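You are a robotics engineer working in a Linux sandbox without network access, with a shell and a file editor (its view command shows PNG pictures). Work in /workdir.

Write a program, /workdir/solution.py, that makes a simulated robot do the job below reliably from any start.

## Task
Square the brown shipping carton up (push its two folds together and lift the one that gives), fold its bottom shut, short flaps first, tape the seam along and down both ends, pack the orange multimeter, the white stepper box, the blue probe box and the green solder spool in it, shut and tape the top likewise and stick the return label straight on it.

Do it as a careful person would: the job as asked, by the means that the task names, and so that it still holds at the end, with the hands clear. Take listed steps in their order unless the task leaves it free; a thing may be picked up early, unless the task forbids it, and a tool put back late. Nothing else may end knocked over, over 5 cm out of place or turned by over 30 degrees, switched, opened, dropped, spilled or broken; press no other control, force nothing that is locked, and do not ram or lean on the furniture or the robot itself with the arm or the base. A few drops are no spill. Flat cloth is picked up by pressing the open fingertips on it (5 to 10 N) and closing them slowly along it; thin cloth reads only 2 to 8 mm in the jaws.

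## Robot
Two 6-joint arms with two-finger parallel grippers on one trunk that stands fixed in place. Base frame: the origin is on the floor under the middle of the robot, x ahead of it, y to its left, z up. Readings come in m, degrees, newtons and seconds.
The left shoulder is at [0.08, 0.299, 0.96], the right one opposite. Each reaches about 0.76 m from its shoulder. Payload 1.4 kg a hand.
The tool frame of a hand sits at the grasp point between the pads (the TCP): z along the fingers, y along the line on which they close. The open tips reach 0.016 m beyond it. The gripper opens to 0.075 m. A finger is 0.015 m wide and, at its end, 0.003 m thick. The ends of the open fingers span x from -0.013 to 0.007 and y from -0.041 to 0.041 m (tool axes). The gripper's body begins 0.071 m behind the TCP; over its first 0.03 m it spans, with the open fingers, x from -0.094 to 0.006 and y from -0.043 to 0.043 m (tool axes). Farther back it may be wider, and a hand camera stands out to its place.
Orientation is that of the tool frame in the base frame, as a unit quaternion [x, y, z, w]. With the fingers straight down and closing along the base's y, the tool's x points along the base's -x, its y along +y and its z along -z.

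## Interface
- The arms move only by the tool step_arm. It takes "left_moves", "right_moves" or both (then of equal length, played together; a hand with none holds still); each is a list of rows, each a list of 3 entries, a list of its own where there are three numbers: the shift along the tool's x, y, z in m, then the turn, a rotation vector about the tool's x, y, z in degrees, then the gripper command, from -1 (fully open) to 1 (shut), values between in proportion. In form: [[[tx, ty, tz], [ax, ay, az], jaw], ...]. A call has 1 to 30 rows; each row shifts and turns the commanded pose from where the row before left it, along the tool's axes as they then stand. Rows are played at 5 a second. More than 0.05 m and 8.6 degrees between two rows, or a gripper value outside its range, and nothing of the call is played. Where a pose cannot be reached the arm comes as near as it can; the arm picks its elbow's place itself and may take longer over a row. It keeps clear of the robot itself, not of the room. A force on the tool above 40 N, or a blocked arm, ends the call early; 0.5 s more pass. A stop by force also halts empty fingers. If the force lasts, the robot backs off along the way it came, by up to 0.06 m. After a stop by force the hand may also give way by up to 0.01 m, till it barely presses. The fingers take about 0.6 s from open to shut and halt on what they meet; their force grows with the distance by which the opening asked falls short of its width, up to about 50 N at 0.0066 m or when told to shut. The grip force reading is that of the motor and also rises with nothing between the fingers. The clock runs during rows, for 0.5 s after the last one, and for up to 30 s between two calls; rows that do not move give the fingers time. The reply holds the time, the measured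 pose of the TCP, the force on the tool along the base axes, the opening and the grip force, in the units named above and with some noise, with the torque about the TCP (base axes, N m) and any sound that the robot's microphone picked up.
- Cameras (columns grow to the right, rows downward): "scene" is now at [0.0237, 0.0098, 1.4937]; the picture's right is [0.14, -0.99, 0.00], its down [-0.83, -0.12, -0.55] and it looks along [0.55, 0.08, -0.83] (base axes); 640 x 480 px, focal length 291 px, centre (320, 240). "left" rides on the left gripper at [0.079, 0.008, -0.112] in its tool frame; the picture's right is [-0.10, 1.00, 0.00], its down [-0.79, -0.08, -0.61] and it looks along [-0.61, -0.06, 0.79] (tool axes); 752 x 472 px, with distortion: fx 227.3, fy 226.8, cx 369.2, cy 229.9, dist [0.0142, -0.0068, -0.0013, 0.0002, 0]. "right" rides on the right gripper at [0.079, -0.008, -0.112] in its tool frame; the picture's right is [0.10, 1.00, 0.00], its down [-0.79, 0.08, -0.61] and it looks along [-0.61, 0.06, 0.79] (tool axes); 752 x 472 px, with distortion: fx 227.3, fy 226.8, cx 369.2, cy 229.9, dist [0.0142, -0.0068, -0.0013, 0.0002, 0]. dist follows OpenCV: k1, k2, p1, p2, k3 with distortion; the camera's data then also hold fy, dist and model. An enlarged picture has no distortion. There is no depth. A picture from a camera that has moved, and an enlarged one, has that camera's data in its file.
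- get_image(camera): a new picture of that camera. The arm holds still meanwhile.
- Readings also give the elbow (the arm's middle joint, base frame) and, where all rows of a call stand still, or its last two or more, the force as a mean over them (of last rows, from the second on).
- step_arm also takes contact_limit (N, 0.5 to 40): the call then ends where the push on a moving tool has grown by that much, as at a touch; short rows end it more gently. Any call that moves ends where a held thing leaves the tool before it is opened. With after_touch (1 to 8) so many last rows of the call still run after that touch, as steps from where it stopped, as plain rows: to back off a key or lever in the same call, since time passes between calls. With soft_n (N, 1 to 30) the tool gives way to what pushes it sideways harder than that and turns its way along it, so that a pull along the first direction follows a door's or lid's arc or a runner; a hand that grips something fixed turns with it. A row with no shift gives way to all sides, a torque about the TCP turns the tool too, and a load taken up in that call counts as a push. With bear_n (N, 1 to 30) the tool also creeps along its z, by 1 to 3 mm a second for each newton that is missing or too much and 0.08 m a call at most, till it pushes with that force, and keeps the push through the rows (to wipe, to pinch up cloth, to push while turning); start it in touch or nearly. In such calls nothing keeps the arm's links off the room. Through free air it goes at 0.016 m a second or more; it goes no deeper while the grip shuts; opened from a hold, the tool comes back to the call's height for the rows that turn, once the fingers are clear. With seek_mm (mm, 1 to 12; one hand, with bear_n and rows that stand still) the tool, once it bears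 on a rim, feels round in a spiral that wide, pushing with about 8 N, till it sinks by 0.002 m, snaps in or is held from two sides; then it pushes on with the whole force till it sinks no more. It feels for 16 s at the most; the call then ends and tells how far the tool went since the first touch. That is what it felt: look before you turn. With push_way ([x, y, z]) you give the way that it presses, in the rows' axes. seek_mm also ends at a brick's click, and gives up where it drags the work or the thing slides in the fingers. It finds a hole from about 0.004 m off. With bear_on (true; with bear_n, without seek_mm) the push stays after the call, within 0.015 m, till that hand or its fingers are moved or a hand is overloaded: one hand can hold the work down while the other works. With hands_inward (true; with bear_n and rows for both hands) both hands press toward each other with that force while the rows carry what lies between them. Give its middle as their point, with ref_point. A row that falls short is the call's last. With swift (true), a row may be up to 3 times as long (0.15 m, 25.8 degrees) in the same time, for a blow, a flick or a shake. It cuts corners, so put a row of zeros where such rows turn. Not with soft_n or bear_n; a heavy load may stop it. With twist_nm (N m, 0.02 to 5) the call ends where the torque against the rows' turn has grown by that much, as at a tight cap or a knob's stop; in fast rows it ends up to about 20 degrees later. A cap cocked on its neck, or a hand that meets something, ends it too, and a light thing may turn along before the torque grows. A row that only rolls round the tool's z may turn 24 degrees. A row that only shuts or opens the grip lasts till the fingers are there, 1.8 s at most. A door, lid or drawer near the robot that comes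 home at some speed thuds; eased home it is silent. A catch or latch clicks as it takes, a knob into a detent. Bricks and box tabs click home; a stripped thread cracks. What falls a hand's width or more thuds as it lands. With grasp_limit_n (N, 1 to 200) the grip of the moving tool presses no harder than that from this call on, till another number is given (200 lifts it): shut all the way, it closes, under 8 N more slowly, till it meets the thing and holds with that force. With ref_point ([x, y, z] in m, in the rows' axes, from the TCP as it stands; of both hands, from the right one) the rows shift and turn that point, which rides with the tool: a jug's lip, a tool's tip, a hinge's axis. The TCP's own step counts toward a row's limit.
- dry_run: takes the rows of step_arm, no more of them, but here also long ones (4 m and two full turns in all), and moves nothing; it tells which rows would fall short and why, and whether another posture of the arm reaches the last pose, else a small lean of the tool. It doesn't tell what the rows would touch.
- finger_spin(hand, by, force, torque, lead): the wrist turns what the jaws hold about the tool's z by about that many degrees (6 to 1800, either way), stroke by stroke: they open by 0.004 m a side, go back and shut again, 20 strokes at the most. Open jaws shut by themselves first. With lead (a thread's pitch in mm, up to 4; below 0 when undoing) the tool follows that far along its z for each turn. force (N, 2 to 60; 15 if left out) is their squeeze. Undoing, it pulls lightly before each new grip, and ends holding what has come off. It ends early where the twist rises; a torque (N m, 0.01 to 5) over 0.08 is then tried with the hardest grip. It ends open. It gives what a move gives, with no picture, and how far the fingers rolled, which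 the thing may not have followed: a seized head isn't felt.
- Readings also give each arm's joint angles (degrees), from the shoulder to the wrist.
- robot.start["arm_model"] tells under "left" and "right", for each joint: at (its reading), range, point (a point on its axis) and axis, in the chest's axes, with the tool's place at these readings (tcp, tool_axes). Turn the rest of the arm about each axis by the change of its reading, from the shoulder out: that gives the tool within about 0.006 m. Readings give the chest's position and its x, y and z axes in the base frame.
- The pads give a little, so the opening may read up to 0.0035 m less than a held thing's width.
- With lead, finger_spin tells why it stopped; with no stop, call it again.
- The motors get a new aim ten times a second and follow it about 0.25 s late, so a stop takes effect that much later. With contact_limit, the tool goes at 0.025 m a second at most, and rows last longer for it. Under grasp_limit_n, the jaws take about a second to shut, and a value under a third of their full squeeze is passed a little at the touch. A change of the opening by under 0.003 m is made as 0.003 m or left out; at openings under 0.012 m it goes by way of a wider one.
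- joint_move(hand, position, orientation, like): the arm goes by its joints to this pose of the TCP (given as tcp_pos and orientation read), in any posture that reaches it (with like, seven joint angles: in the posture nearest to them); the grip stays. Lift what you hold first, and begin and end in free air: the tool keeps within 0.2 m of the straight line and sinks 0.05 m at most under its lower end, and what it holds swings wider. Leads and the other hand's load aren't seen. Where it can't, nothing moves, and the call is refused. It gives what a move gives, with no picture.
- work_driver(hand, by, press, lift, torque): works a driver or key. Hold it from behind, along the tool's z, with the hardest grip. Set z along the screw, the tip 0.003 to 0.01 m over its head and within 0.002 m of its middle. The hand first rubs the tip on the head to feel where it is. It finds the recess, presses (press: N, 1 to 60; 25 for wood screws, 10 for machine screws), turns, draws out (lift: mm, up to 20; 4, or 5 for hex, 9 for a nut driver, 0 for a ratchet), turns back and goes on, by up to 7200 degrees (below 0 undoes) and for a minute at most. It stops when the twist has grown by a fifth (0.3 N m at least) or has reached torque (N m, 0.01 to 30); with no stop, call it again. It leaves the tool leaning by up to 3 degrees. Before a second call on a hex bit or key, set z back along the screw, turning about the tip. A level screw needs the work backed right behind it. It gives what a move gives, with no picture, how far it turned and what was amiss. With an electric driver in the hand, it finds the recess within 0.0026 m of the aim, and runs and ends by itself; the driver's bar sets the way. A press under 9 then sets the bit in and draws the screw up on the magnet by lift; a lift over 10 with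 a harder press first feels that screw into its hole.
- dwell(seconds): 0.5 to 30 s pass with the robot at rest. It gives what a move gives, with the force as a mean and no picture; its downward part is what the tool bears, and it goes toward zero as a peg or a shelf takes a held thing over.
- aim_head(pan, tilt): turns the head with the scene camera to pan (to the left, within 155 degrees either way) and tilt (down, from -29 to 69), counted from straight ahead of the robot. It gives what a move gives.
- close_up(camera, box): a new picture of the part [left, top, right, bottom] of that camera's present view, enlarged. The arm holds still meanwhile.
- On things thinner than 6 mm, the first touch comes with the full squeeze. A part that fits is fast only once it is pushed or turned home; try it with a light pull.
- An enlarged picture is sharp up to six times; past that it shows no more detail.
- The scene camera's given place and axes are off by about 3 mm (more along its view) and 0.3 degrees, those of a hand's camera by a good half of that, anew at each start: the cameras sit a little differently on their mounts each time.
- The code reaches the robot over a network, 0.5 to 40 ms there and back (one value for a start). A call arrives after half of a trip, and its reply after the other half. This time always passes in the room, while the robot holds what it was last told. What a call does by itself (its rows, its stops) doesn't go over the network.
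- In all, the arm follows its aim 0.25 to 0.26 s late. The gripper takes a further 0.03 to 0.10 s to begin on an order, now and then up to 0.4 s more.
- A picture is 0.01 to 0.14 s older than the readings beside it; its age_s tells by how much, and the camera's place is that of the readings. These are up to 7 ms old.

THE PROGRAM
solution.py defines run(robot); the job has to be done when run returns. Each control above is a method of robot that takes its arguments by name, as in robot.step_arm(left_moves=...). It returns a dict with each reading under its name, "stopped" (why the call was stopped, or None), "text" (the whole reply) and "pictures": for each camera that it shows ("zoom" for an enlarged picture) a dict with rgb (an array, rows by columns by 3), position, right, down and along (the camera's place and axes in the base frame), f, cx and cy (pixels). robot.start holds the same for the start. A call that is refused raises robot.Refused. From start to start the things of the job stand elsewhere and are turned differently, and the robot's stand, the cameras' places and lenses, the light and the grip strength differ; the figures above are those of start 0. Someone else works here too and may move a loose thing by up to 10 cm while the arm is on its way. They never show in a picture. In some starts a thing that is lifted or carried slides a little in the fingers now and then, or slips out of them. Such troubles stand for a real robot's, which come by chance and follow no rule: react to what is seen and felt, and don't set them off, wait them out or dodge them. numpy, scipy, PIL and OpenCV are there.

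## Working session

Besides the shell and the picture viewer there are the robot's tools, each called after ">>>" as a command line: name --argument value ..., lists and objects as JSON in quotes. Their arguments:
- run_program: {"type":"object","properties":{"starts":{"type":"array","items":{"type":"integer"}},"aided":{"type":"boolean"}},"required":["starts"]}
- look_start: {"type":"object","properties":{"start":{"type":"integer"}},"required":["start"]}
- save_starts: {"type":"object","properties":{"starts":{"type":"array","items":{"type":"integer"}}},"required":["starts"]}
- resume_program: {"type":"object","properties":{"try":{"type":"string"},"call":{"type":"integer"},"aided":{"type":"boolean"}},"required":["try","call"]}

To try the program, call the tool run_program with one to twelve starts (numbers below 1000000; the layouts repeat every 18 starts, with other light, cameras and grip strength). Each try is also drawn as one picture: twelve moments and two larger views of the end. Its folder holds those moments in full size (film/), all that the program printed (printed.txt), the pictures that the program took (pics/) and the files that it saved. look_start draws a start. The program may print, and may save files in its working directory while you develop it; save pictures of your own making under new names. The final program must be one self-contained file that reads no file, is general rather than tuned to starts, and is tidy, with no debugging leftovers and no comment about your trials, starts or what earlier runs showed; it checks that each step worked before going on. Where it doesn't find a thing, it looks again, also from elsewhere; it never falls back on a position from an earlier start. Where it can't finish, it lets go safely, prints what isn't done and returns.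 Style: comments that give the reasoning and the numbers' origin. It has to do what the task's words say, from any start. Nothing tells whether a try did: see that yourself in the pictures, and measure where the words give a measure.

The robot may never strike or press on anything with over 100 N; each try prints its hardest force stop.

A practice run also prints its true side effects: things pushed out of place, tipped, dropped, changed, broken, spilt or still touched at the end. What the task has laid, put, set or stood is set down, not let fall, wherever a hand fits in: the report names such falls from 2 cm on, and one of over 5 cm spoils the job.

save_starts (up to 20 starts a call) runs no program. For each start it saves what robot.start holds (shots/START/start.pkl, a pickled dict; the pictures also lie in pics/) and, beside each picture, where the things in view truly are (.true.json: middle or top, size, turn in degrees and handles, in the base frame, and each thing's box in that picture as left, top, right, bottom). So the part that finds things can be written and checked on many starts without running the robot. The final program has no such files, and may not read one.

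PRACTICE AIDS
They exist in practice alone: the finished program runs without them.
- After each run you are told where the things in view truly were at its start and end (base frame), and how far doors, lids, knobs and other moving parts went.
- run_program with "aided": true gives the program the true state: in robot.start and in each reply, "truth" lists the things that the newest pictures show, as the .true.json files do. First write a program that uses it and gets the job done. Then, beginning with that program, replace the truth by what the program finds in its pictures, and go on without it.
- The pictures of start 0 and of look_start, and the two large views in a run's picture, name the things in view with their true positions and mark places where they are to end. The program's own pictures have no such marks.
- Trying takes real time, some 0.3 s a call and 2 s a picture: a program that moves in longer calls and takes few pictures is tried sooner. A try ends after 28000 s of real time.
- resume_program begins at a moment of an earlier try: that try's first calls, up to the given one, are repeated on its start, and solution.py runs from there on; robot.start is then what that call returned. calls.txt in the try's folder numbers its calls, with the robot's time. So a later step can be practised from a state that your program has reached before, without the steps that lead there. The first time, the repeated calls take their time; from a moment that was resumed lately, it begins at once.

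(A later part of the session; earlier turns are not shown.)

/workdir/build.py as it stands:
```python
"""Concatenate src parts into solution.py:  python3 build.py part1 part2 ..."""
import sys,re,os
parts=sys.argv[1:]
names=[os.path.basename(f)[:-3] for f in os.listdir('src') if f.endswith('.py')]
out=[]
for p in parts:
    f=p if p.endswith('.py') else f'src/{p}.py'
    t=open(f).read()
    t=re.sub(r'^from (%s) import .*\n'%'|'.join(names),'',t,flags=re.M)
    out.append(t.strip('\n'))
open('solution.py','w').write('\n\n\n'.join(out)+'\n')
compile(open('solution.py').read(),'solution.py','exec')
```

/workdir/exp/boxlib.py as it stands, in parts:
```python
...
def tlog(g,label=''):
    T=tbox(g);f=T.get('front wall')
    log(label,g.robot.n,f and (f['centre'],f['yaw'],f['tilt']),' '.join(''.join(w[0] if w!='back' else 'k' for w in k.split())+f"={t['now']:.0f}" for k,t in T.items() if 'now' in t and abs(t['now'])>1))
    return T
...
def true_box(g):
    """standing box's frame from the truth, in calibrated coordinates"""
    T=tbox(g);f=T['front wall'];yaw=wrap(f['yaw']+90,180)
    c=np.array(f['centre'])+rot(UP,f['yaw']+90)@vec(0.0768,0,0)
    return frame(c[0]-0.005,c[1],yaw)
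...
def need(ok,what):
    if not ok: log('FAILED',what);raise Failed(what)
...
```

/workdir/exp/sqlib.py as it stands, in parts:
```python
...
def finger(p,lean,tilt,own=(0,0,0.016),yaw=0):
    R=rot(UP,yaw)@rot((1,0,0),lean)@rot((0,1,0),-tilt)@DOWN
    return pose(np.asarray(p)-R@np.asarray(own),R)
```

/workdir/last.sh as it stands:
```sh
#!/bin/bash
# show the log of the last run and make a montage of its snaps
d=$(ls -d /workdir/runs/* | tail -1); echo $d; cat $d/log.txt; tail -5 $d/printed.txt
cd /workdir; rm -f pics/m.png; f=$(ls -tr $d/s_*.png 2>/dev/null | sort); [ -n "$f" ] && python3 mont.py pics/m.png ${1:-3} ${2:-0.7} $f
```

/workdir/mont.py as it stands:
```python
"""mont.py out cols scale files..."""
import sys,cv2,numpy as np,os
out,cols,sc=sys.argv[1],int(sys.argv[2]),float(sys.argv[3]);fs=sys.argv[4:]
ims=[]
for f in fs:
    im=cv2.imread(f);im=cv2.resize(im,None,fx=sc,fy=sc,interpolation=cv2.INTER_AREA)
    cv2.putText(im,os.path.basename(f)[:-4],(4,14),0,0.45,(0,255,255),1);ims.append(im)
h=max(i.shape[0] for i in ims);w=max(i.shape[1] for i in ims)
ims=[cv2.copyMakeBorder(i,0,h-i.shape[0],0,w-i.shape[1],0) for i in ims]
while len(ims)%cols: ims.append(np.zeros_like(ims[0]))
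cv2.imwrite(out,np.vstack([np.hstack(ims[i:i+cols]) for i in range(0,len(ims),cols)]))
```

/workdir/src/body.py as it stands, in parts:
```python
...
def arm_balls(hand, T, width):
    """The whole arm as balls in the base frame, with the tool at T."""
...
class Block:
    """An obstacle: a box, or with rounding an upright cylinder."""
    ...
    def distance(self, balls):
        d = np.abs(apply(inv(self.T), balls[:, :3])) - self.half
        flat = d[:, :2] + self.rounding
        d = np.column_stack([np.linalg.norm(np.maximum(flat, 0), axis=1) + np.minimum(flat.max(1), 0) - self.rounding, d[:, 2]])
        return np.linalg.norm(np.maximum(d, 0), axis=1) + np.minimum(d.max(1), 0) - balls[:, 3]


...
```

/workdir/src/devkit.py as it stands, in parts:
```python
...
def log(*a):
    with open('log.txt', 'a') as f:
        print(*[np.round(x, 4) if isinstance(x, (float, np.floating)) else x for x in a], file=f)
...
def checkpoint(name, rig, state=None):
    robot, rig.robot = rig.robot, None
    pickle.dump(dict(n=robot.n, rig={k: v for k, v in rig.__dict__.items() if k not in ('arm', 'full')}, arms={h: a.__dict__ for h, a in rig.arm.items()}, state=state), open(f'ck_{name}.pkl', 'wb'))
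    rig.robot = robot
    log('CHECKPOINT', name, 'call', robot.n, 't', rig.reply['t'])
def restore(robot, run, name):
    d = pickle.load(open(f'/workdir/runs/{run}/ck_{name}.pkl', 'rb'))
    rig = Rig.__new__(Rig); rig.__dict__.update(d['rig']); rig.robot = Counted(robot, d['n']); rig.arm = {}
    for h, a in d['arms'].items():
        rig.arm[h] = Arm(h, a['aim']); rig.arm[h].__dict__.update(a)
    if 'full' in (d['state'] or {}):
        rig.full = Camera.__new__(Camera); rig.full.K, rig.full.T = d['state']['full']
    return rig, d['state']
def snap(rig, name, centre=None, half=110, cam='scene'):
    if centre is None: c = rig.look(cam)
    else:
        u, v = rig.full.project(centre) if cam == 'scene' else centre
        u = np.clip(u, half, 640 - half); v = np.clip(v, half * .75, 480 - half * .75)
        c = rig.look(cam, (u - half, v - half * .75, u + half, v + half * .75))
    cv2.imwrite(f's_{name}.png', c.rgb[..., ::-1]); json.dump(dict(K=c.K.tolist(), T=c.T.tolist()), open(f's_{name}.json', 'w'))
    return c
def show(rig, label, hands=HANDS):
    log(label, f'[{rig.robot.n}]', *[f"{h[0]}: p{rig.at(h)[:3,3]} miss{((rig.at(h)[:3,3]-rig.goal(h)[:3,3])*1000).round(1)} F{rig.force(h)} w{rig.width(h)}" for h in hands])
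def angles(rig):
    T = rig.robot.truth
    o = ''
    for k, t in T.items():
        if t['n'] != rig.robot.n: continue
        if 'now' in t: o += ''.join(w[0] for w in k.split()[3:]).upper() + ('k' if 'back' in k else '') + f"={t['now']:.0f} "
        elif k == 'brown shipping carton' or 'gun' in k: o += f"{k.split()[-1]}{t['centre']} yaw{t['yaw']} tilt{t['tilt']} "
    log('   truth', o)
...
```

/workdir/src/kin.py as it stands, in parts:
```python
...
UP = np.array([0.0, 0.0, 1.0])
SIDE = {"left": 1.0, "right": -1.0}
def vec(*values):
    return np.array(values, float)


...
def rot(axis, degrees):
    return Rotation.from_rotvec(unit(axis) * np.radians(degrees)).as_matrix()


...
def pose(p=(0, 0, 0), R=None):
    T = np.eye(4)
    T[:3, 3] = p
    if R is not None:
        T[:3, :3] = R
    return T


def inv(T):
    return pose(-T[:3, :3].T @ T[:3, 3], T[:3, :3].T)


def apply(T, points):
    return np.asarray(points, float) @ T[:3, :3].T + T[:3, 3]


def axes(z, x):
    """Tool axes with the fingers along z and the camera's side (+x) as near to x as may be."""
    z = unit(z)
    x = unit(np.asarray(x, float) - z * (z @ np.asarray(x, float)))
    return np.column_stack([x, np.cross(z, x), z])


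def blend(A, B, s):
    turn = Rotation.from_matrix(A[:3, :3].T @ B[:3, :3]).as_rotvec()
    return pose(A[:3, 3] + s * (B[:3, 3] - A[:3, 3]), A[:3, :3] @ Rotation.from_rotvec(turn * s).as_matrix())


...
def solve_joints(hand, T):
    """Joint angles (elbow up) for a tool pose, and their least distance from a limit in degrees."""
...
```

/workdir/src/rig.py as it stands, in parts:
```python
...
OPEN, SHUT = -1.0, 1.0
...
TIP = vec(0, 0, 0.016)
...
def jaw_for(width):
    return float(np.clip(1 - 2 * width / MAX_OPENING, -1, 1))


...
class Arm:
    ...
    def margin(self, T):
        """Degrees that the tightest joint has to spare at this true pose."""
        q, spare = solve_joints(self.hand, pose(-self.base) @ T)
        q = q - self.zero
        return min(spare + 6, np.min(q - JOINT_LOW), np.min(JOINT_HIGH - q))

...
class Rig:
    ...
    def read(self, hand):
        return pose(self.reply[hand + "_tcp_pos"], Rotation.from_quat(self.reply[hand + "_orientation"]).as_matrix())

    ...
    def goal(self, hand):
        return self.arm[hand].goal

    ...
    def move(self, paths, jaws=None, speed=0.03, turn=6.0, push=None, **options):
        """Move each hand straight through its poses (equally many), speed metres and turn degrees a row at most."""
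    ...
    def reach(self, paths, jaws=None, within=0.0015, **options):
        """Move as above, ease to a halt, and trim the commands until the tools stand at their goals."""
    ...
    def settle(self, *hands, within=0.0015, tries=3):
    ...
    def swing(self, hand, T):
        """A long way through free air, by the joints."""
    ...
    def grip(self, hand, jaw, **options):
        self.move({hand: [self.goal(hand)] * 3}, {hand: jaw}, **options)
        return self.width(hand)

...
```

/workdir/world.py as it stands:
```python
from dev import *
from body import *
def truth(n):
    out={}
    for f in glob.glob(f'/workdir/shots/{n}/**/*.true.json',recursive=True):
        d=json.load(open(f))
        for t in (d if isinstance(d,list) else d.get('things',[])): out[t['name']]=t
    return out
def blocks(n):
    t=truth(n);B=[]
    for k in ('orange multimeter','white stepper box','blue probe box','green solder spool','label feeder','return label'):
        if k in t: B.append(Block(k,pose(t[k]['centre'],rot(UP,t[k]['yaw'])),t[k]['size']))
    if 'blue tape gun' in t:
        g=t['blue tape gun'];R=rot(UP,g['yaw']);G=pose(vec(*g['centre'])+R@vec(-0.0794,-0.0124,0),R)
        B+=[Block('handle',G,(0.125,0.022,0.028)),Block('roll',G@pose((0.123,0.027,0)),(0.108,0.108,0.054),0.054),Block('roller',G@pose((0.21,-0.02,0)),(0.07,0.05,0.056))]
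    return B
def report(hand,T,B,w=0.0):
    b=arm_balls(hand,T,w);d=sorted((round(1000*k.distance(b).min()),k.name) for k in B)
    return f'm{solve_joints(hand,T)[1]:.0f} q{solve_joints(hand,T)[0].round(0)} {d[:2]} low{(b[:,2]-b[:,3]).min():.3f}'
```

View /workdir/pics/m.png

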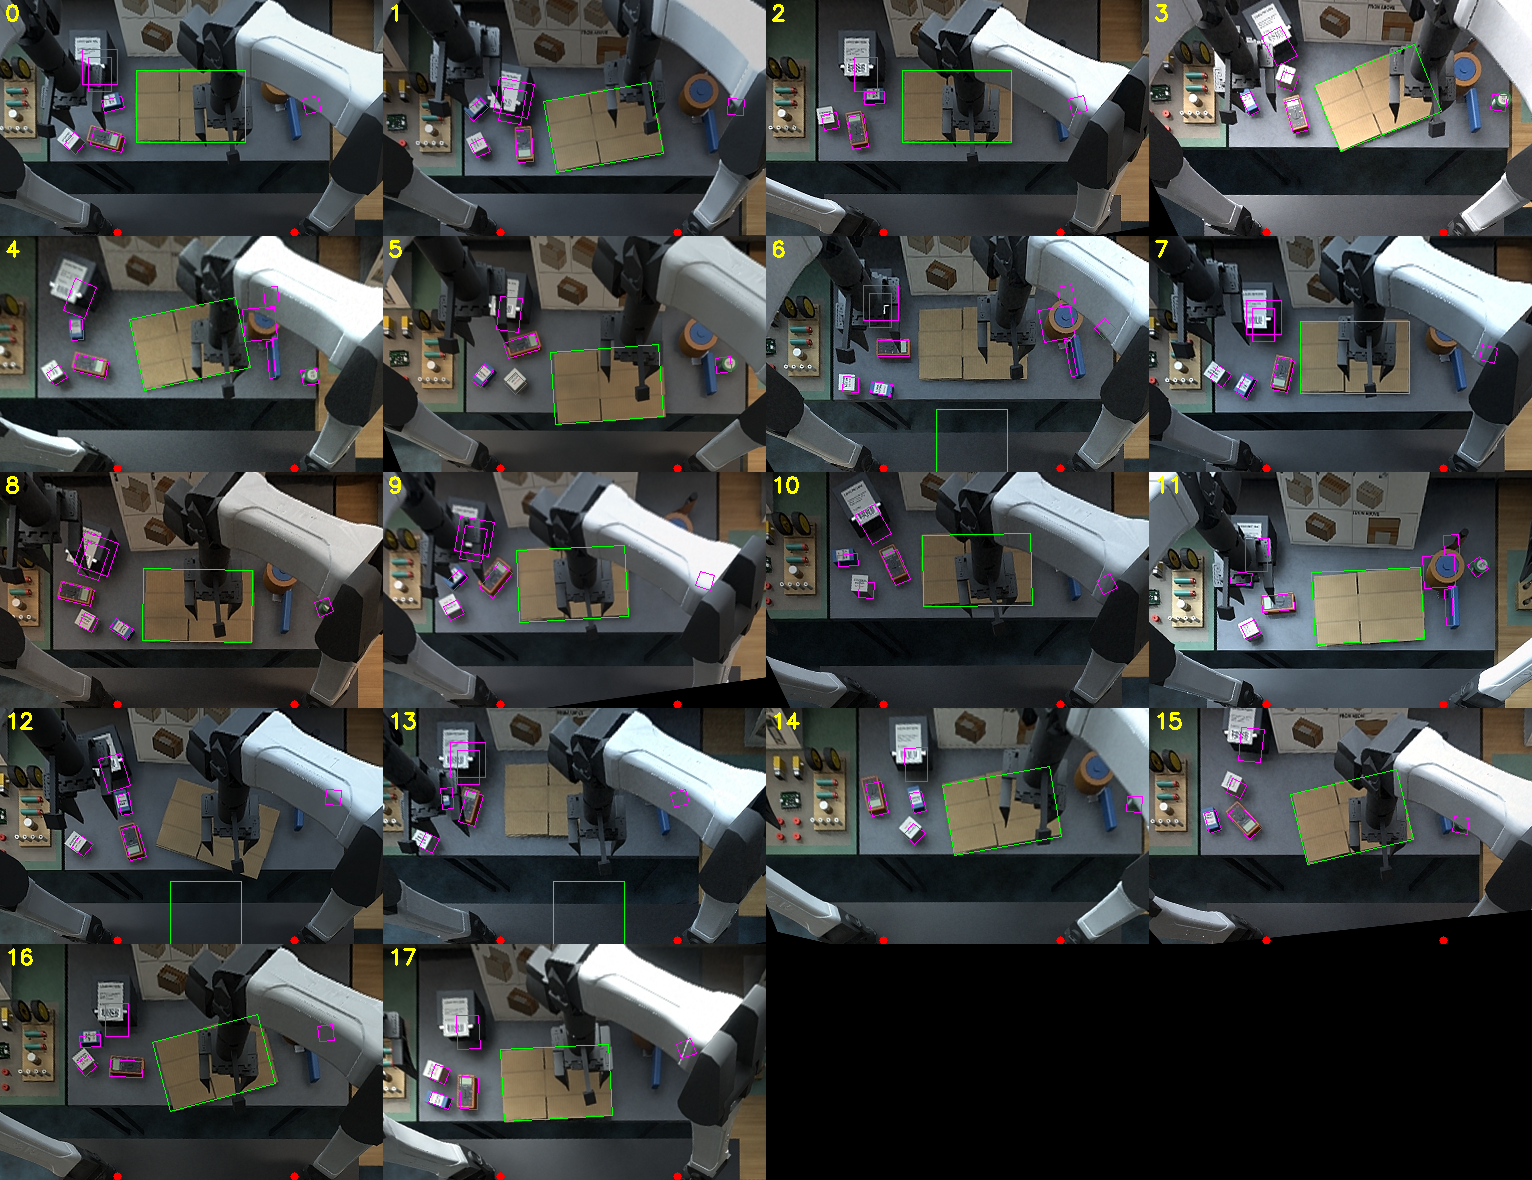

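```bash
cd /workdir && cat > src/carton.py <<'E'
from body import *

# The carton, measured to the middle of its card: half length, half width, wall height, flap length, card thickness.
# The short flaps hinge one card lower than the long ones.
HALF_L, HALF_W, WALL, FLAP, CARD = 0.1115, 0.0768, 0.091, 0.076, 0.0035
# A standing carton's frame lies in the middle of its upper rim, y along the seam. Each flap is named by where it
# stands: its hinge's middle, and the direction from there out of the carton.
FLAPS = {"far": (vec(HALF_W, 0, 0), vec(1, 0, 0)), "near": (vec(-HALF_W, 0, 0), vec(-1, 0, 0)),
         "left": (vec(0, HALF_L, -0.004), vec(0, 1, 0)), "right": (vec(0, -HALF_L, -0.004), vec(0, -1, 0))}


def flap_frame(name, angle):
    """At the hinge, with z along the flap and x out of its outer face; 0 degrees is upright, 90 shut."""
    hinge, out = FLAPS[name]
    return pose(hinge, axes(UP, out) @ rot((0, 1, 0), -angle))


def on_flap(name, angle, r, off=0.0, along=0.0):
    """The point r from the hinge and off the flap's middle plane; along counts in the carton's x or y."""
    return apply(flap_frame(name, angle), (off, 0, r)) + along * np.abs(np.cross(UP, FLAPS[name][1]))


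def carton_blocks(W, angles, skip=()):
    """Walls, and the flaps at these angles, as obstacles."""
    blocks = []
    for name, (hinge, out) in FLAPS.items():
        length = 2 * (HALF_L if out[0] else HALF_W) - CARD
        blocks.append(Block(name + " wall", W @ flap_frame(name, 0) @ pose((0, 0, -WALL / 2)), (CARD, length + CARD, WALL)))
        if name in angles:
            blocks.append(Block(name + " flap", W @ flap_frame(name, angles[name]) @ pose((0, 0, FLAP / 2)), (CARD, length, FLAP)))
    return [block for block in blocks if block.name not in skip]


def leaning(tip, toward_y, toward_x=0.0, roll=0.0, own=TIP):
    """A hand above tip in the carton's frame, jaws along x and camera towards +y, then leant and rolled."""
    R = rot((0, 1, 0), toward_x) @ rot((1, 0, 0), -toward_y) @ axes(-UP, (0, 1, 0)) @ rot(UP, roll)
    return pose(np.asarray(tip, float) - R @ own, R)
E
cat > t9.py <<'E'
from world import *
from carton import *
import itertools
def ev(h,W,T,ang,w=0.0,skip=()):
    T=W@T;m=solve_joints(h,T)[1]
    if m<-5: return m,-1,''
    b=arm_balls(h,T,w);d=min((k.distance(b).min(),k.name) for k in carton_blocks(W,ang,skip))
    return m,d[0],d[1]
def Ws(yaw):
    return [pose((x,y,z),rot(UP,yaw)) for x,y in ((0.40,0.0),(0.40,-0.08),(0.45,-0.03),(0.50,0.0),(0.50,-0.08)) for z in (0.831,0.905)]
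def best(h,W,f,ang,grid,w=0,skip=(),cap=0.008):
    r=[]
    for p in itertools.product(*grid):
        m,c,n=ev(h,W,f(*p),ang,w,skip);r.append((round(min(m,30,c/cap*30)),round(m),round(c*1000),p))
    return max(r)
UPR=dict(far=0,near=0,left=0,right=0)
if __name__=='__main__':
  for yaw in (45,55):
    print('yaw',yaw)
    for W in Ws(yaw):
        o=[]
        for a in (0,60,90,125):
            o.append(best('right',W,lambda ly,lx:leaning(on_flap('right',a,0.06,0.006,0.015),ly,lx),UPR,(range(-20,50,10),range(-50,1,10)),skip=('right flap',))[1:])
        o.append(best('right',W,lambda ly,lx,y:leaning((-HALF_W,y,-0.008),ly,lx),dict(UPR,right=100),(range(-45,20,10),(0,),(-0.06,-0.07,-0.08)),w=0.004,skip=('near flap','right flap','near wall'),cap=0.003)[1:])
        print(W[:3,3].round(2),o)
E
time python3 t9.py
```

```text
yaw 45
[0.4  0.   0.83] [(55, 31, (-10, -40)), (54, 12, (-20, -30)), (48, 16, (-10, -20)), (43, 10, (0, -10)), (40, 36, (15, 0, -0.06))]
[0.4 0.  0.9] [(53, 21, (-10, -50)), (46, 12, (-10, -30)), (40, 16, (0, -20)), (41, 12, (10, -20)), (25, 28, (15, 0, -0.07))]
[ 0.4  -0.08  0.83] [(61, 23, (0, -40)), (58, 12, (-10, -30)), (54, 16, (0, -20)), (51, 12, (10, -20)), (47, 28, (15, 0, -0.07))]
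[ 0.4  -0.08  0.9 ] [(57, 9, (0, -50)), (51, 14, (10, -30)), (47, 15, (10, -20)), (51, 12, (10, -20)), (31, 36, (15, 0, -0.06))]
[ 0.45 -0.03  0.83] [(55, 23, (0, -40)), (53, 12, (-10, -30)), (50, 16, (0, -20)), (47, 12, (10, -20)), (38, 36, (15, 0, -0.06))]
[ 0.45 -0.03  0.9 ] [(53, 23, (0, -40)), (47, 14, (10, -30)), (43, 15, (20, -20)), (47, 12, (10, -20)), (23, 36, (15, 0, -0.06))]
[0.5  0.   0.83] [(51, 9, (0, -50)), (46, 14, (10, -30)), (41, 15, (20, -20)), (37, 12, (10, -20)), (28, 36, (15, 0, -0.06))]
[0.5 0.  0.9] [(49, 9, (0, -50)), (43, 13, (20, -30)), (28, 15, (20, -20)), (34, 8, (20, -20)), (12, 36, (15, 0, -0.06))]
[ 0.5  -0.08  0.83] [(57, 21, (10, -40)), (54, 14, (10, -30)), (51, 15, (20, -20)), (50, 12, (10, -20)), (36, 36, (15, 0, -0.06))]
[ 0.5  -0.08  0.9 ] [(54, 18, (20, -40)), (51, 13, (20, -30)), (44, 15, (20, -20)), (42, 12, (10, -20)), (21, 36, (15, 0, -0.06))]
yaw 55
[0.4  0.   0.83] [(59, 23, (0, -40)), (55, 15, (0, -30)), (51, 16, (0, -20)), (51, 12, (10, -20)), (41, 36, (15, 0, -0.06))]
[0.4 0.  0.9] [(57, 9, (0, -50)), (51, 14, (10, -30)), (47, 15, (20, -20)), (50, 12, (10, -20)), (26, 36, (15, 0, -0.06))]
[ 0.4  -0.08  0.83] [(64, 21, (10, -40)), (61, 15, (0, -30)), (59, 15, (10, -20)), (60, 12, (10, -20)), (48, 36, (15, 0, -0.06))]
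[ 0.4  -0.08  0.9 ] [(60, 21, (10, -40)), (56, 13, (20, -30)), (53, 15, (20, -20)), (53, 14, (30, -10)), (32, 36, (15, 0, -0.06))]
[ 0.45 -0.03  0.83] [(60, 21, (10, -40)), (56, 14, (10, -30)), (53, 15, (20, -20)), (56, 12, (10, -20)), (39, 36, (15, 0, -0.06))]
[ 0.45 -0.03  0.9 ] [(56, 18, (20, -40)), (53, 13, (20, -30)), (46, 15, (20, -20)), (45, 12, (10, -20)), (24, 36, (15, 0, -0.06))]
[0.5  0.   0.83] [(52, 26, (40, -30)), (51, 13, (20, -30)), (38, 15, (20, -20)), (30, 12, (10, -20)), (28, 36, (15, 0, -0.06))]
[0.5 0.  0.9] [(51, 12, (40, -40)), (47, 12, (30, -30)), (35, 7, (30, -20)), (31, 8, (20, -20)), (12, 36, (15, 0, -0.06))]
[ 0.5  -0.08  0.83] [(60, 26, (40, -30)), (60, 13, (20, -30)), (53, 15, (20, -20)), (49, 14, (30, -10)), (37, 36, (15, 0, -0.06))]
[ 0.5  -0.08  0.9 ] [(58, 15, (30, -40)), (58, 12, (30, -30)), (42, 15, (20, -20)), (40, 14, (30, -10)), (22, 36, (15, 0, -0.06))]
real	0m5.574s
user	0m5.674s
sys	0m0.053s
```

```bash
cd /workdir && python3 - <<'E'
from world import *
S={}
for n in range(18):
    for k,t in truth(n).items():
        if 'size' in t and any(w in k for w in ('carton','label','gun','multi','stepper','probe','spool')): S.setdefault(k,set()).add(tuple(t['size']))
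for k in S: print(k,S[k])
t=truth(0)
for k in ('brown shipping carton left bottom flap','return label','label feeder','orange multimeter'): print(t[k])
print([ (k,t[k]) for k in t if 'goal' in k or 'inside' in k])
E
```

```text
brown shipping carton {(0.22, 0.091, 0.004)}
orange multimeter {(0.056, 0.11, 0.031)}
brown shipping carton inside {(0.208, 0.138)}
white stepper box {(0.052, 0.052, 0.038)}
blue probe box {(0.04, 0.07, 0.024)}
green solder spool {(0.052, 0.052, 0.028)}
return label {(0.076, 0.114, 0.0)}
label feeder {(0.12, 0.118, 0.075)}
blue tape gun {(0.307, 0.125, 0.058)}
{'name': 'brown shipping carton left bottom flap', 'centre': [0.407, 0.16, 0.748], 'handles': [[0.377, 0.136, 0.749]], 'moves': 'turns', 'axis': [0.0, -1.0, 0.03], 'pivot': [0.445, 0.16, 0.748], 'now': 0.0, 'shut_open': [90.0, 0.0], 'box': [244, 184, 345, 236]}
{'name': 'return label', 'centre': [0.597, 0.36, 0.815], 'size': [0.076, 0.114, 0.0], 'yaw': -90.0, 'tilt': 0, 'foot_top_z': [0.814, 0.816], 'box': [405, 287, 442, 303]}
{'name': 'label feeder', 'centre': [0.623, 0.36, 0.777], 'size': [0.12, 0.118, 0.075], 'yaw': -90.0, 'tilt': 0, 'foot_top_z': [0.74, 0.815], 'box': [390, 269, 440, 304]}
{'name': 'orange multimeter', 'centre': [0.372, 0.333, 0.755], 'size': [0.056, 0.11, 0.031], 'yaw': 164.0, 'tilt': 0, 'foot_top_z': [0.74, 0.771], 'box': [364, 154, 447, 204]}
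[('brown shipping carton inside', {'name': 'brown shipping carton inside', 'top': [0.447, 0.125, 0.818], 'size': [0.208, 0.138], 'yaw': -90.0})]
```

```bash
cd /workdir && cat > src/flaps.py <<'E'
from carton import *


def other(hand):
    return "left" if hand == "right" else "right"


def shifted(T, shift):
    return pose(shift) @ T


def pinch(rig, hand, T, back, opening=0.04, bear=0.0):
    """Come in along back with open jaws and shut them on the card at T; True if they hold it."""
    rig.arm[hand].push_at = TIP
    rig.swing(hand, shifted(T, back + 0.02 * UP))
    rig.move({hand: shifted(T, back)}, {hand: jaw_for(opening)})
    if bear:
        rig.reach({hand: shifted(T, 0.6 * back)})
        rig.move({hand: [T, T]}, speed=0.008, push={hand: -bear * UP})
    else:
        rig.reach({hand: T}, speed=0.02)
    rig.grip(hand, SHUT)
    return rig.grip(hand, SHUT) > 0.0015


def let_go(rig, hand, back, opening=0.03):
    rig.move({hand: [rig.goal(hand)] * 2}, push={hand: np.zeros(3)})
    rig.grip(hand, jaw_for(opening))
    rig.move({hand: shifted(rig.goal(hand), back)}, speed=0.02)


def crease_force(name, angle):
    """What a fingertip 0.06 m from the hinge has to push with; a crease is stiffest just before it breaks."""
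    if name in ("far", "near"):
        return np.interp(angle, (0, 15, 30, 60, 90), (0, 7, 8, 5, 4))
    return 4.2 * min(1, angle / 12)


def push_flap(rig, W, hand, name, finger, angles, forces=None):
    """Take a flap through these angles with a fingertip, while the other hand pushes back as hard."""
    holder = other(hand)
    forces = [crease_force(name, a) for a in angles] if forces is None else forces
    pushes = np.array([-force * (W @ flap_frame(name, a))[:3, 0] for a, force in zip(angles, forces)])
    bearing = rig.arm[holder].push * UP
    return rig.move({hand: [W @ finger(a) for a in angles], holder: [rig.goal(holder)] * len(angles)}, speed=0.008,
                    push={hand: pushes, holder: bearing - pushes * (1, 1, 0)})
E
cat > exp/e26.py <<'E'
def rim(g,level):
    W=true_box(g);W[2,3]+=level;return W
def steps(g,W,h,name,finger,seqs):
    log(name,'margins',[round(g.arm[h].margin(W@finger(s[-1]))) for s in seqs])
    for s in seqs:
        push_flap(g,W,h,name,finger,s);show(g,s[-1]);tlog(g)
def pic(g,W,half=110): snap(g,f'{g.robot.n}',W[:3,3]+0.03*UP,half)
def shut_flaps(g,level,st):
    W=rim(g,level);log(W[:3,3]);ex,ey=W[:3,0],W[:3,1]
    if not st.get('held'): need(pinch(g,'left',W@leaning((HALF_W,0.035,0.048),50),0.06*UP),'far pinch')
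    f=lambda a,off=0.008:leaning(on_flap('right',a,0.06,off,0.015),15,np.interp(a,(0,60,90,125),(-35,-30,-20,-18)))
    g.swing('right',shifted(W@f(0,0.035),0.05*UP));g.reach({'right':W@f(0,0.025)},{'right':SHUT})
    steps(g,W,'right','right',f,((0,7,15,22,30),(45,60),(75,90),(105,125)));pic(g,W)
    push_flap(g,W,'right','right',f,(100,75,55),(2,0,0));g.move({'right':shifted(g.goal('right'),0.08*UP)})
    W=rim(g,level)
    need(pinch(g,'right',W@leaning((-HALF_W,-0.066,-0.008),10),0.10*UP,0.03,4),'near pinch');show(g,'deep');tlog(g);pic(g,W,70)
    let_go(g,'left',0.07*UP)
    W=rim(g,level)
    f=lambda a,off=0.008:leaning(on_flap('left',a,0.06,off if a<90 else 0.005,0.005),np.interp(a,(90,140,170),(32,22,3)))
    g.move({'left':shifted(W@f(0,0.035),0.05*UP)},{'left':SHUT});g.reach({'left':W@f(0,0.025)})
    steps(g,W,'left','left',f,((0,7,15,22,30),(45,60,75,90),(105,120,135),(150,160),(172,)));pic(g,W)
    push_flap(g,W,'left','left',f,(160,145,120,100,80),(4,4,2,1,0));g.move({'left':shifted(g.goal('left'),0.10*UP)})
    checkpoint('short',g,st)
    W=rim(g,level)
    own=vec(0,-0.029,0.016)
    f=lambda a,off=0.004:leaning(on_flap('far',a,0.055,off,-0.03),50,np.interp(a,(0,90),(10,25)),0,own)
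    g.arm['left'].push_at=own
    g.move({'left':shifted(W@f(0,0.025),0.05*UP)},{'left':jaw_for(0.055)});g.reach({'left':W@f(0,0.02)})
    steps(g,W,'left','far',f,((0,7,15),(22,30),(45,60),(75,90)))
    g.move({'left':[g.goal('left')]*3},push={'left':-11*UP});show(g,'press');tlog(g);pic(g,W)
    let_go(g,'right',0.11*UP);tlog(g)
    W=rim(g,level)
    f=lambda a,off=0.005:leaning(on_flap('near',a,0.058,off,-0.03),0,-45,90)
    g.swing('right',shifted(W@f(0,0.03),0.05*UP));g.reach({'right':W@f(0,0.02)},{'right':SHUT})
    steps(g,W,'right','near',f,((0,7,15),(22,30),(45,60),(75,90)));pic(g,W)
    g.move({'right':[g.goal('right')]*2,'left':[g.goal('left')]*2},push={'right':-7*UP,'left':vec(0,0,0)})
    g.move({'left':[shifted(g.goal('left'),0.03*UP+0.015*ex),shifted(g.goal('left'),0.08*UP+0.03*ex)]},speed=0.015);tlog(g)
    W=rim(g,level);g.arm['left'].push_at=TIP
    P=lambda z:W@leaning((0.002,0.06,0.002+z),50)
    g.reach({'left':P(0.07)},{'left':OPEN})
    for z,F,w in ((0.04,1,0.075),(0.02,3,0.065),(0.005,6,0.055),(0.002,10,0.05)):
        g.move({'left':[P(z)]*2},{'left':jaw_for(w)},speed=0.008,push={'left':-F*UP})
    tlog(g);g.move({'right':[g.goal('right')]*2},push={'right':vec(0,0,0)});g.move({'right':shifted(g.goal('right'),0.06*UP-0.04*ex)});tlog(g);pic(g,W)
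    checkpoint('held',g,st)
def run(robot):
    g,st=restore(robot,'032_start0','up')
    W=rim(g,0.167);W1=pose((0.44,-0.03,W[2,3]),rot(UP,55));own=leaning((HALF_W,0.035,0.048),50)
    log([round(g.arm['left'].margin(blend(W,W1,s)@own)) for s in (0,0.5,1)])
    need(pinch(g,'left',W@own,0.06*UP),'far pinch')
    g.move({'left':[shifted(blend(W,W1,s)@own,0.012*UP) for s in (0,0.33,0.66,1)]+[W1@own]},speed=0.008,turn=3);g.settle('left');tlog(g,'turned')
    checkpoint('placed',g,st)
    shut_flaps(g,0.167,dict(st,held=True))
E
sed -i 's/^HALF_L,HALF_W,WALL=.*$//' exp/boxlib.py
python3 - <<'E'
import re
t=open('/workdir/exp/boxlib.py').read()
keep=['frame','tbox','tlog','true_box','flaps','need']
parts=re.split(r'(?m)^(?=def )',t)
open('/workdir/exp/tlib.py','w').write(''.join(p for p in parts if re.match(r'def (\w+)',p) and re.match(r'def (\w+)',p).group(1) in keep))
E
sed -i '1s/^/HALF_L,HALF_W,WALL=0.1135,0.0785,0.091/' exp/boxlib.py; cat exp/tlib.py | head -30
python3 build.py kin rig calib body carton flaps devkit exp/tlib.py exp/e26.py
```

```text
def frame(x,y,yaw): return pose((x,y,0.738),rot(UP,yaw))
def tbox(g):
    g.look('scene');T={k[len('brown shipping carton '):] or 'front wall':t for k,t in g.robot.truth.items() if t['n']==g.robot.n and k.startswith('brown')}
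    return T
def tlog(g,label=''):
    T=tbox(g);f=T.get('front wall')
    log(label,g.robot.n,f and (f['centre'],f['yaw'],f['tilt']),' '.join(''.join(w[0] if w!='back' else 'k' for w in k.split())+f"={t['now']:.0f}" for k,t in T.items() if 'now' in t and abs(t['now'])>1))
    return T
def true_box(g):
    """standing box's frame from the truth, in calibrated coordinates"""
    T=tbox(g);f=T['front wall'];yaw=wrap(f['yaw']+90,180)
    c=np.array(f['centre'])+rot(UP,f['yaw']+90)@vec(0.0768,0,0)
    return frame(c[0]-0.005,c[1],yaw)
def flaps(g):
    T=tbox(g);return {k:t['now'] for k,t in T.items() if 'now' in t}
def need(ok,what):
    if not ok: log('FAILED',what);raise Failed(what)
```

>>> resume_program --try "032_start0" --call 158 --aided true

```text
start 0: the program ran to its end; ended at 264 s after 113 calls; force stops 0; side effects: pc carton front bottom is still touched; pc carton left bottom is still touched; picture: runs/048_start0/film.png
truly, at the start (base frame, m): brown shipping carton middle [0.487, 0.125, 0.742], turned -90.0 degrees; orange multimeter middle [0.372, 0.333, 0.755], turned 164.0 degrees; brown shipping carton inside top [0.447, 0.125, 0.818], turned -90.0 degrees; white stepper box middle [0.362, 0.445, 0.759], turned -40.0 degrees; blue probe box middle [0.495, 0.316, 0.752], turned -167.0 degrees; green solder spool middle [0.492, -0.36, 0.754], turned -75.0 degrees; return label middle [0.597, 0.36, 0.815], turned -90.0 degrees; brown shipping carton back bottom flap middle [0.403, -0.025, 0.751], turned to 0.0 degrees (shut 90.0, open 0.0); brown shipping carton left bottom flap middle [0.407, 0.16, 0.748], turned to 0.0 degrees (shut 90.0, open 0.0); brown shipping carton front bottom flap middle [0.403, 0.125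, 0.742], turned to 0.0 degrees (shut 90.0, open 0.0); brown shipping carton back wall middle [0.487, -0.025, 0.751], turned to 178.0 degrees (shut 90.0, open 0.0); brown shipping carton left wall middle [0.487, 0.16, 0.748], turned to 2.0 degrees (shut 90.0, open 0.0); brown shipping carton left top flap middle [0.567, 0.16, 0.748], turned to 0.0 degrees (shut 90.0, open 0.0); brown shipping carton back top flap middle [0.571, -0.025, 0.751], turned to 0.0 degrees (shut 90.0, open 0.0); white sleeve middle [0.399, 0.586, 0.762], turned 90.0 degrees; label feeder middle [0.623, 0.36, 0.777], turned -90.0 degrees
truly, at the end (base frame, m): brown shipping carton middle [0.458, -0.124, 0.868], turned 41.0 degrees; orange multimeter middle [0.372, 0.333, 0.755], turned 164.0 degrees; brown shipping carton inside top [0.412, -0.066, 0.913], turned 41.0 degrees; white stepper box middle [0.362, 0.445, 0.759], turned -40.0 degrees; blue probe box middle [0.495, 0.316, 0.752], turned -167.0 degrees; green solder spool middle [0.492, -0.36, 0.754], turned -75.0 degrees; return label middle [0.597, 0.36, 0.815], turned -90.0 degrees; brown shipping carton front bottom flap middle [0.465, -0.124, 0.951], turned to 2.2 degrees (shut 90.0, open 0.0); brown shipping carton left bottom flap middle [0.389, -0.121, 0.955], turned to 0.3 degrees (shut 90.0, open 0.0); brown shipping carton back wall middle [0.475, 0.028, 0.869], turned to 138.1 degrees (shut 90.0, open 0.0); brown shipping carton left wall middle [0.381, -0.119, 0.876], turned to 41.9 degrees (shut 90.0, open 0.0); brown shipping carton back top flap middle [0.466, 0.029, 0.786], turned to -0.2 degrees (shut 90.0, open 0.0); brown shipping carton back bottom flap middle [0.484, 0.025, 0.952], turned to 1.3 degrees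 (shut 90.0, open 0.0); brown shipping carton left top flap middle [0.372, -0.118, 0.796], turned to -1.2 degrees (shut 90.0, open 0.0); brown shipping carton front top flap middle [0.448, -0.122, 0.785], turned to 1.4 degrees (shut 90.0, open 0.0); brown shipping carton right wall middle [0.551, 0.023, 0.861], turned to 41.9 degrees (shut 90.0, open 0.0)
truly, parts that move: brown shipping carton back bottom flap turns from 90 (shut) to 0 (open) degrees: 0 at the start, -0.2 to 10.1 on the way, 1.3 at the end; brown shipping carton left bottom flap turns from 90 (shut) to 0 (open) degrees: 0 at the start, -2 to 5.9 on the way, 0.3 at the end; brown shipping carton front bottom flap turns from 90 (shut) to 0 (open) degrees: 0 at the start, -3.1 to 15.7 on the way, 2.2 at the end; brown shipping carton back wall turns from 90 (shut) to 0 (open) degrees: 178 at the start, 97.9 to 178 on the way, 138.1 at the end; brown shipping carton left wall turns from 90 (shut) to 0 (open) degrees: 2 at the start, 2 to 82.1 on the way, 41.9 at the end; brown shipping carton left top flap turns from 90 (shut) to 0 (open) degrees: 0 at the start, -1.3 to 0 on the way, -1.2 at the end; brown shipping carton back top flap turns from 90 (shut) to 0 (open) degrees: 0 at the start, -1.8 to 4.1 on the way, -0.2 at the end; brown shipping carton right bottom flap turns from 90 (shut) to 0 (open) degrees: -0 at the start, -5.4 to -0 on the way, -1.3 at the end
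```

```bash
cd /workdir && ./last.sh 3 0.7 | cut -c1-230
```

```text
/workdir/runs/048_start0
[33, 57, 61]
turned 171 ([0.389, -0.085, 0.862], -35.0, 90) kw=103 lw=77 rw=77
CHECKPOINT placed call 171 t 168.9
[ 0.4281 -0.0221  0.905 ]
right margins [54, 52, 46, 49]
30 [178] l: p[0.4555 0.0595 0.969 ] miss[10.1 -0.5  5.7] F[-1.8  1.6  2. ] w0.0025 r: p[ 0.4686 -0.0648  0.9411] miss[-32.3   0.2 -28.9] F[9.  1.1 2.6] w0.0
 179 ([0.408, -0.088, 0.866], -34.0, 89) kw=102 lw=78 rw=78
60 [180] l: p[0.4553 0.0596 0.9681] miss[ 9.9 -0.4  4.8] F[-1.3  1.1  2.1] w0.0025 r: p[ 0.4642 -0.0598  0.9347] miss[-16.7  -9.6 -16.6] F[8.5 0.5 7.8] w0.0
 181 ([0.407, -0.087, 0.865], -35.0, 89) kw=102 lw=78 rw=78
90 [182] l: p[0.4548 0.0643 0.9644] miss[9.5 4.3 1.1] F[0.1 0.2 3.3] w0.0025 r: p[ 0.473 -0.054  0.925] miss[  0.6 -12.7   1.5] F[-6.2 -6.8  7.4] w0.0
 183 ([0.408, -0.082, 0.863], -33.0, 90) kbf=2 fbf=6 kw=102 lw=78 rw=78
125 [184] l: p[0.4546 0.0659 0.9634] miss[9.3 5.9 0.1] F[ 0.7 -1.7  3.2] w0.0025 r: p[ 0.4865 -0.0458  0.9215] miss[ 8.7 -1.3 33.7] F[-10.2  -1.   19.1] w0.0
 185 ([0.41, -0.082, 0.861], -33.0, 90) kbf=2 fbf=16 kw=101 lw=79 rw=79
deep [198] l: p[0.4561 0.0667 0.964 ] miss[10.7  6.7  0.8] F[-0.58 -0.24  2.91] w0.0025 r: p[ 0.4585 -0.1082  0.919 ] miss[3.5 5.2 6.2] F[5.09 1.63 7.77] w0.0027
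 199 ([0.408, -0.079, 0.861], -33.0, 90) kbf=2 fbf=-1 kw=102 lw=78 rbf=-5 rw=78
left margins [52, 62, 58, 42, 35]
30 [209] l: p[0.3765 0.0375 0.9693] miss[10.2 -4.9 -1.2] F[-6.8  5.3 -3. ] w0.0 r: p[ 0.4574 -0.108   0.9191] miss[2.4 5.4 6.3] F[ 5.4 -0.7  7.4] w0.0027
 210 ([0.408, -0.079, 0.861], -33.0, 90) lbf=2 fbf=-1 kw=116 lw=64 rbf=-5 rw=64
90 [211] l: p[0.3871 0.0347 0.9083] miss[-10.2  12.4 -11.3] F[-1.5  0.2  6.3] w0.0 r: p[ 0.458  -0.1085  0.9189] miss[2.9 4.9 6.1] F[6.9 1.2 8.1] w0.0027
 212 ([0.407, -0.079, 0.861], -33.0, 90) lbf=5 fbf=-2 kw=135 lw=45 rbf=-3 rw=45
135 [213] l: p[0.3852 0.0351 0.9008] miss[-2.2  6.4 23.9] F[-9.   8.3 12.9] w0.0 r: p[ 0.4592 -0.1096  0.9189] miss[4.2 3.8 6.1] F[3.1 2.9 6.8] w0.0027
 214 ([0.407, -0.079, 0.861], -33.0, 90) lbf=6 fbf=-2 kw=138 lw=42 rbf=-3 rw=42
160 [215] l: p[0.3779 0.0378 0.9044] miss[ 4.9 -0.2 42.3] F[-6.7  8.  17.1] w0.0 r: p[ 0.46   -0.1091  0.9189] miss[5.  4.4 6.1] F[1.8 2.2 7.3] w0.0029
 216 ([0.408, -0.079, 0.861], -33.0, 90) lbf=6 fbf=-3 kw=143 lw=37 rbf=-3 rw=37
172 [217] l: p[0.3731 0.0411 0.9091] miss[ 8.6 -2.4 50.9] F[-6.5  7.2 18.5] w0.0 r: p[ 0.46   -0.1091  0.9188] miss[5.  4.3 6.1] F[-1.6  1.4  5.8] w0.0029
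 218 ([0.408, -0.079, 0.861], -33.0, 90) lbf=6 fbf=-3 kw=143 lw=37 rbf=-3 rw=37
CHECKPOINT short call 221 t 221.1
far margins [73, 73, 70, 66]
15 [228] l: p[0.5073 0.0492 0.9557] miss[-5.2 -7.9 -7.2] F[11.6  1.4  0.5] w0.0544 r: p[ 0.4595 -0.1068  0.9194] miss[4.5 6.7 6.7] F[-1.8 -4.4  5.3] w0.0027
 229 ([0.408, -0.078, 0.861], -32.0, 89) kbf=8 lbf=1 fbf=-1 kw=117 lw=63 rbf=-4 rw=63 ftf=-2
30 [230] l: p[0.5068 0.0413 0.9535] miss[ 1.7 -4.4 -3.6] F[11.4  2.7  3. ] w0.0543 r: p[ 0.4591 -0.1063  0.9194] miss[4.1 7.1 6.7] F[-2.2 -5.1  6.1] w0.0027
 231 ([0.407, -0.078, 0.861], -32.0, 89) kbf=10 lbf=1 fbf=-1 kw=120 lw=60 rbf=-4 rw=60 ftf=-2
60 [232] l: p[0.5065 0.0346 0.9374] miss[13.   6.9  1.7] F[5.  3.2 7. ] w0.0544 r: p[ 0.4581 -0.1081  0.9193] miss[3.1 5.4 6.5] F[ 0.  -2.7  7.3] w0.0027
 233 ([0.406, -0.08, 0.861], -32.0, 90) kbf=9 lbf=1 fbf=-2 kw=127 lw=53 rbf=-4 rw=53 ktf=-1
90 [234] l: p[0.5094 0.0288 0.9265] miss[21.1  9.1 20.4] F[ 1.7  1.7 12.1] w0.0549 r: p[ 0.4581 -0.11    0.9192] miss[3.1 3.4 6.4] F[3.4 0.  8. ] w0.0027
 235 ([0.406, -0.081, 0.861], -32.0, 90) kbf=4 lbf=-2 fbf=-2 kw=132 lw=48 rbf=-4 rw=48 ktf=-2 ftf=1
press [236] l: p[0.4663 0.0551 0.8395] miss[-22.   35.4 -66.6] F[1.9 2.1 1.3] w0.0548 r: p[ 0.4556 -0.1111  0.9189] miss[0.6 2.4 6.1] F[ 1.9 -0.9  5.9] w0.0029
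 237 ([0.403, -0.083, 0.861], -31.0, 90) kbf=1 fbf=-1 kw=130 lw=50 rbf=-4 rw=50
 242 ([0.433, -0.15, 0.861], -20.0, 90) kbf=1 fbf=2 kw=114 lw=66 rbf=-1 rw=66
near margins [0, -3, -7, -9]
15 [246] l: p[0.4334 0.0333 0.8342] miss[-54.8  13.6 -71.8] F[ 0.7 -0.1  2.7] w0.0549 r: p[ 0.4533 -0.1497  0.9718] miss[-2.5 11.6 -1.8] F[-7.2 -0.6  0. ] w0.0
 247 ([0.492, -0.139, 0.866], 3.0, 92) kbf=1 fbf=2 kw=114 lw=66 rbf=-1 ftf=1
30 [248] l: p[0.4321 0.0325 0.8346] miss[-56.2  12.7 -71.4] F[2.2 1.  1.4] w0.0548 r: p[ 0.4558 -0.1389  0.9598] miss[-5.   8.8 -9.2] F[-4.1 -1.9  0.9] w0.0
 249 ([0.473, -0.128, 0.863], 4.0, 91) kbf=1 fbf=2 kw=123 lw=57 rbf=-1 ftf=1
60 [250] l: p[0.4336 0.0376 0.832 ] miss[-54.6  17.9 -74.1] F[-0.8 -0.6  1.7] w0.0549 r: p[ 0.4557 -0.1271  0.9282] miss[-12.9  -1.1 -21.4] F[ 0.9 -3.3  4.4] w0.0
 251 ([0.459, -0.115, 0.863], 3.0, 91) kbf=1 fbf=2 kw=129 lw=51 rbf=-1 ftf=1
90 [252] l: p[0.4367 0.0495 0.8273] miss[-51.6  29.8 -78.7] F[ 0.7 -1.   2.4] w0.0549 r: p[ 0.4604 -0.1209  0.9112] miss[-11.8  -4.5 -10.1] F[-0.8 -3.5  7.9] w0.0
 253 ([0.462, -0.108, 0.861], 1.0, 90) kbf=1 fbf=2 kw=127 lw=53 rbf=-1
 257 ([0.462, -0.109, 0.861], -5.0, 85) kbf=1 fbf=2 kw=119 lw=61 rw=61
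 267 ([0.404, -0.103, 0.841], 11.0, 57) kbf=1 fbf=3 kw=146 lw=34 rbf=-1 ltf=-1 ftf=3
 270 ([0.458, -0.124, 0.868], 41.0, 85) kbf=1 fbf=2 kw=138 lw=42 rw=42 ltf=-1 ftf=1
CHECKPOINT held call 271 t 264.0
```

View /workdir/pics/m.png

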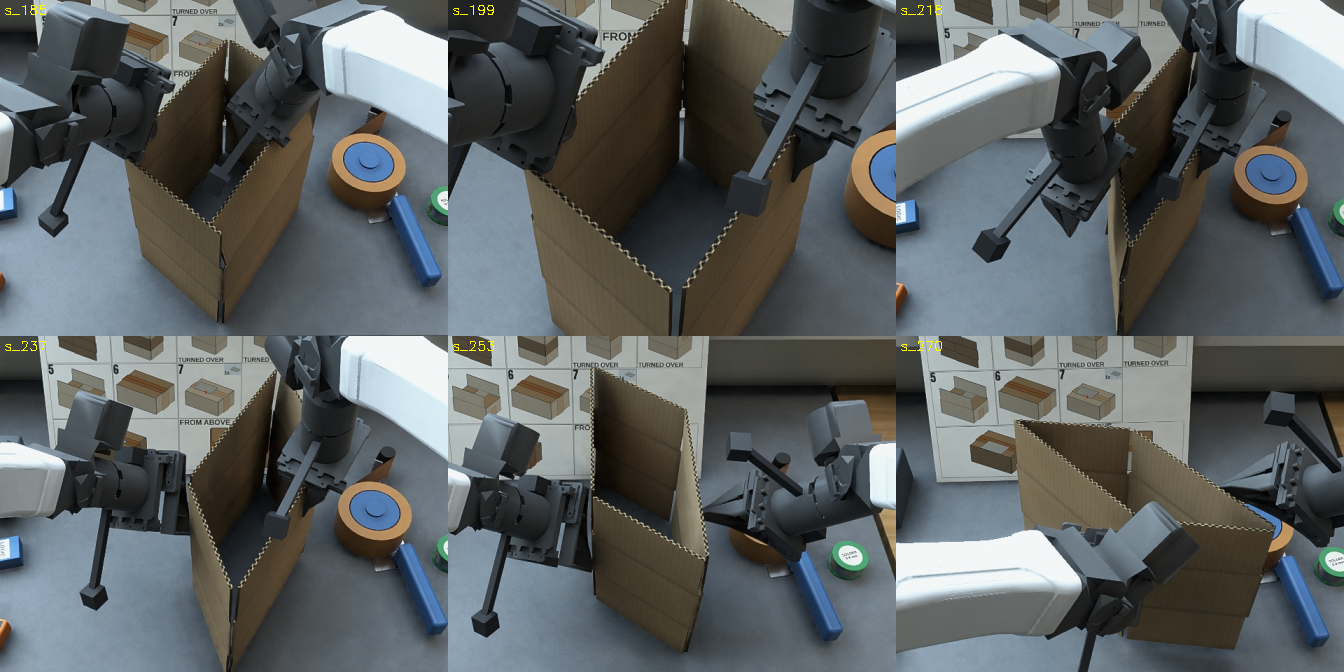

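```bash
cd /workdir && cat > exp/e26.py <<'E'
def rim(g,level):
    W=true_box(g);W[2,3]+=level;return W
def steps(g,W,h,name,finger,seqs,key):
    log(name,'margins',[round(g.arm[h].margin(W@finger(s[-1]))) for s in seqs])
    for s in seqs:
        push_flap(g,W,h,name,finger,s);show(g,s[-1]);T=tlog(g)
        if key in T and s[-1]>40 and T[key]['now']<s[-1]-35: pic(g,W);need(False,key)
def pic(g,W,half=110): snap(g,f'{g.robot.n}',W[:3,3]+0.03*UP,half)
def over(g,W,h,key):
    s=SIDE[h]
    f=lambda a,off=0.008:leaning(on_flap(h,a,0.06,off if a<90 else 0.005,0.005),s*np.interp(a,(90,140,170),(32,22,3)),0,90-90*s)
    g.swing(h,shifted(W@f(0,0.045),0.05*UP));g.reach({h:W@f(0,0.04)},{h:SHUT});g.move({h:W@f(0,0.02)},speed=0.008)
    steps(g,W,h,h,f,((0,7,15,22,30),(45,60,75,90),(105,120,135),(150,160),(172,)),key);pic(g,W)
    push_flap(g,W,h,h,f,(160,145,120,100,80),(4,4,2,1,0));g.move({h:shifted(g.goal(h),0.10*UP)})
def shut_flaps(g,level,st,end):
    W=rim(g,level);ex,ey=W[:3,0],W[:3,1]
    need(pinch(g,'right',W@leaning((-HALF_W,-0.066,-0.008),10),0.10*UP,0.03,4),'near pinch');show(g,'deep');tlog(g);pic(g,W,70)
    W=rim(g,level)
    over(g,W,'left',f'left {end} flap')
    checkpoint('short',g,st)
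    long_flaps(g,level,st,end)
def long_flaps(g,level,st,end):
    W=rim(g,level);ex,ey=W[:3,0],W[:3,1]
    own=vec(0,-0.029,0.016)
    f=lambda a,off=0.004:leaning(on_flap('far',a,0.055,off,-0.03),50,np.interp(a,(0,90),(10,25)),0,own)
    g.arm['left'].push_at=own
    g.move({'left':shifted(W@f(0,0.025),0.05*UP)},{'left':jaw_for(0.055)});g.reach({'left':W@f(0,0.02)})
    steps(g,W,'left','far',f,((0,7,15),(22,30),(45,60),(75,90)),f'back {end} flap')
    g.move({'left':[g.goal('left')]*3},push={'left':-11*UP});show(g,'press');tlog(g);pic(g,W)
    let_go(g,'right',0.11*UP);tlog(g)
    W=rim(g,level)
    f=lambda a,off=0.005:leaning(on_flap('near',a,0.058,off,-0.03),0,-45,-90)
    g.swing('right',shifted(W@f(0,0.03),0.05*UP));g.reach({'right':W@f(0,0.02)},{'right':SHUT})
    steps(g,W,'right','near',f,((0,7,15),(22,30),(45,60),(75,90)),f'front {end} flap');pic(g,W)
    g.move({'right':[g.goal('right')]*2,'left':[g.goal('left')]*2},push={'right':-7*UP,'left':vec(0,0,0)})
    g.move({'left':[shifted(g.goal('left'),0.03*UP+0.015*ex),shifted(g.goal('left'),0.08*UP+0.03*ex)]},speed=0.015);tlog(g)
    W=rim(g,level);g.arm['left'].push_at=TIP
    P=lambda z:W@leaning((0.002,0.06,0.002+z),50)
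    g.reach({'left':P(0.07)},{'left':OPEN})
    for z,F,w in ((0.04,1,0.075),(0.02,3,0.065),(0.005,6,0.055),(0.002,10,0.05)):
        g.move({'left':[P(z)]*2},{'left':jaw_for(w)},speed=0.008,push={'left':-F*UP})
    tlog(g);g.move({'right':[g.goal('right')]*2},push={'right':vec(0,0,0)});g.move({'right':shifted(g.goal('right'),0.06*UP-0.04*ex)});tlog(g);pic(g,W)
    checkpoint('held',g,st)
def run(robot):
    g,st=restore(robot,'032_start0','up');tlog(g)
    W=rim(g,0.167);own=leaning((-HALF_W,0.035,0.048),50)
    need(pinch(g,'left',W@own,0.06*UP),'near pinch')
    over(g,W,'right','right bottom flap');tlog(g)
    W1=pose((0.44,-0.03,W[2,3]),rot(UP,55));W=rim(g,0.167);own=inv(W)@g.goal('left')
    log([round(g.arm['left'].margin(blend(W,W1,s)@own)) for s in (0,0.5,1)])
    g.move({'right':shifted(g.goal('right'),vec(-0.08,-0.12,0.03))})
    g.move({'left':[shifted(blend(W,W1,s)@own,0.012*UP) for s in (0,0.33,0.66,1)]+[W1@own]},speed=0.008,turn=3);g.settle('left');tlog(g,'turned')
    let_go(g,'left',0.07*UP);g.move({'left':shifted(g.goal('left'),vec(0,0.15,0.0))})
    checkpoint('placed',g,st)
    shut_flaps(g,0.167,st,'bottom')
E
python3 build.py kin rig calib body carton flaps devkit exp/tlib.py exp/e26.py
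```

```text
(no output)
```

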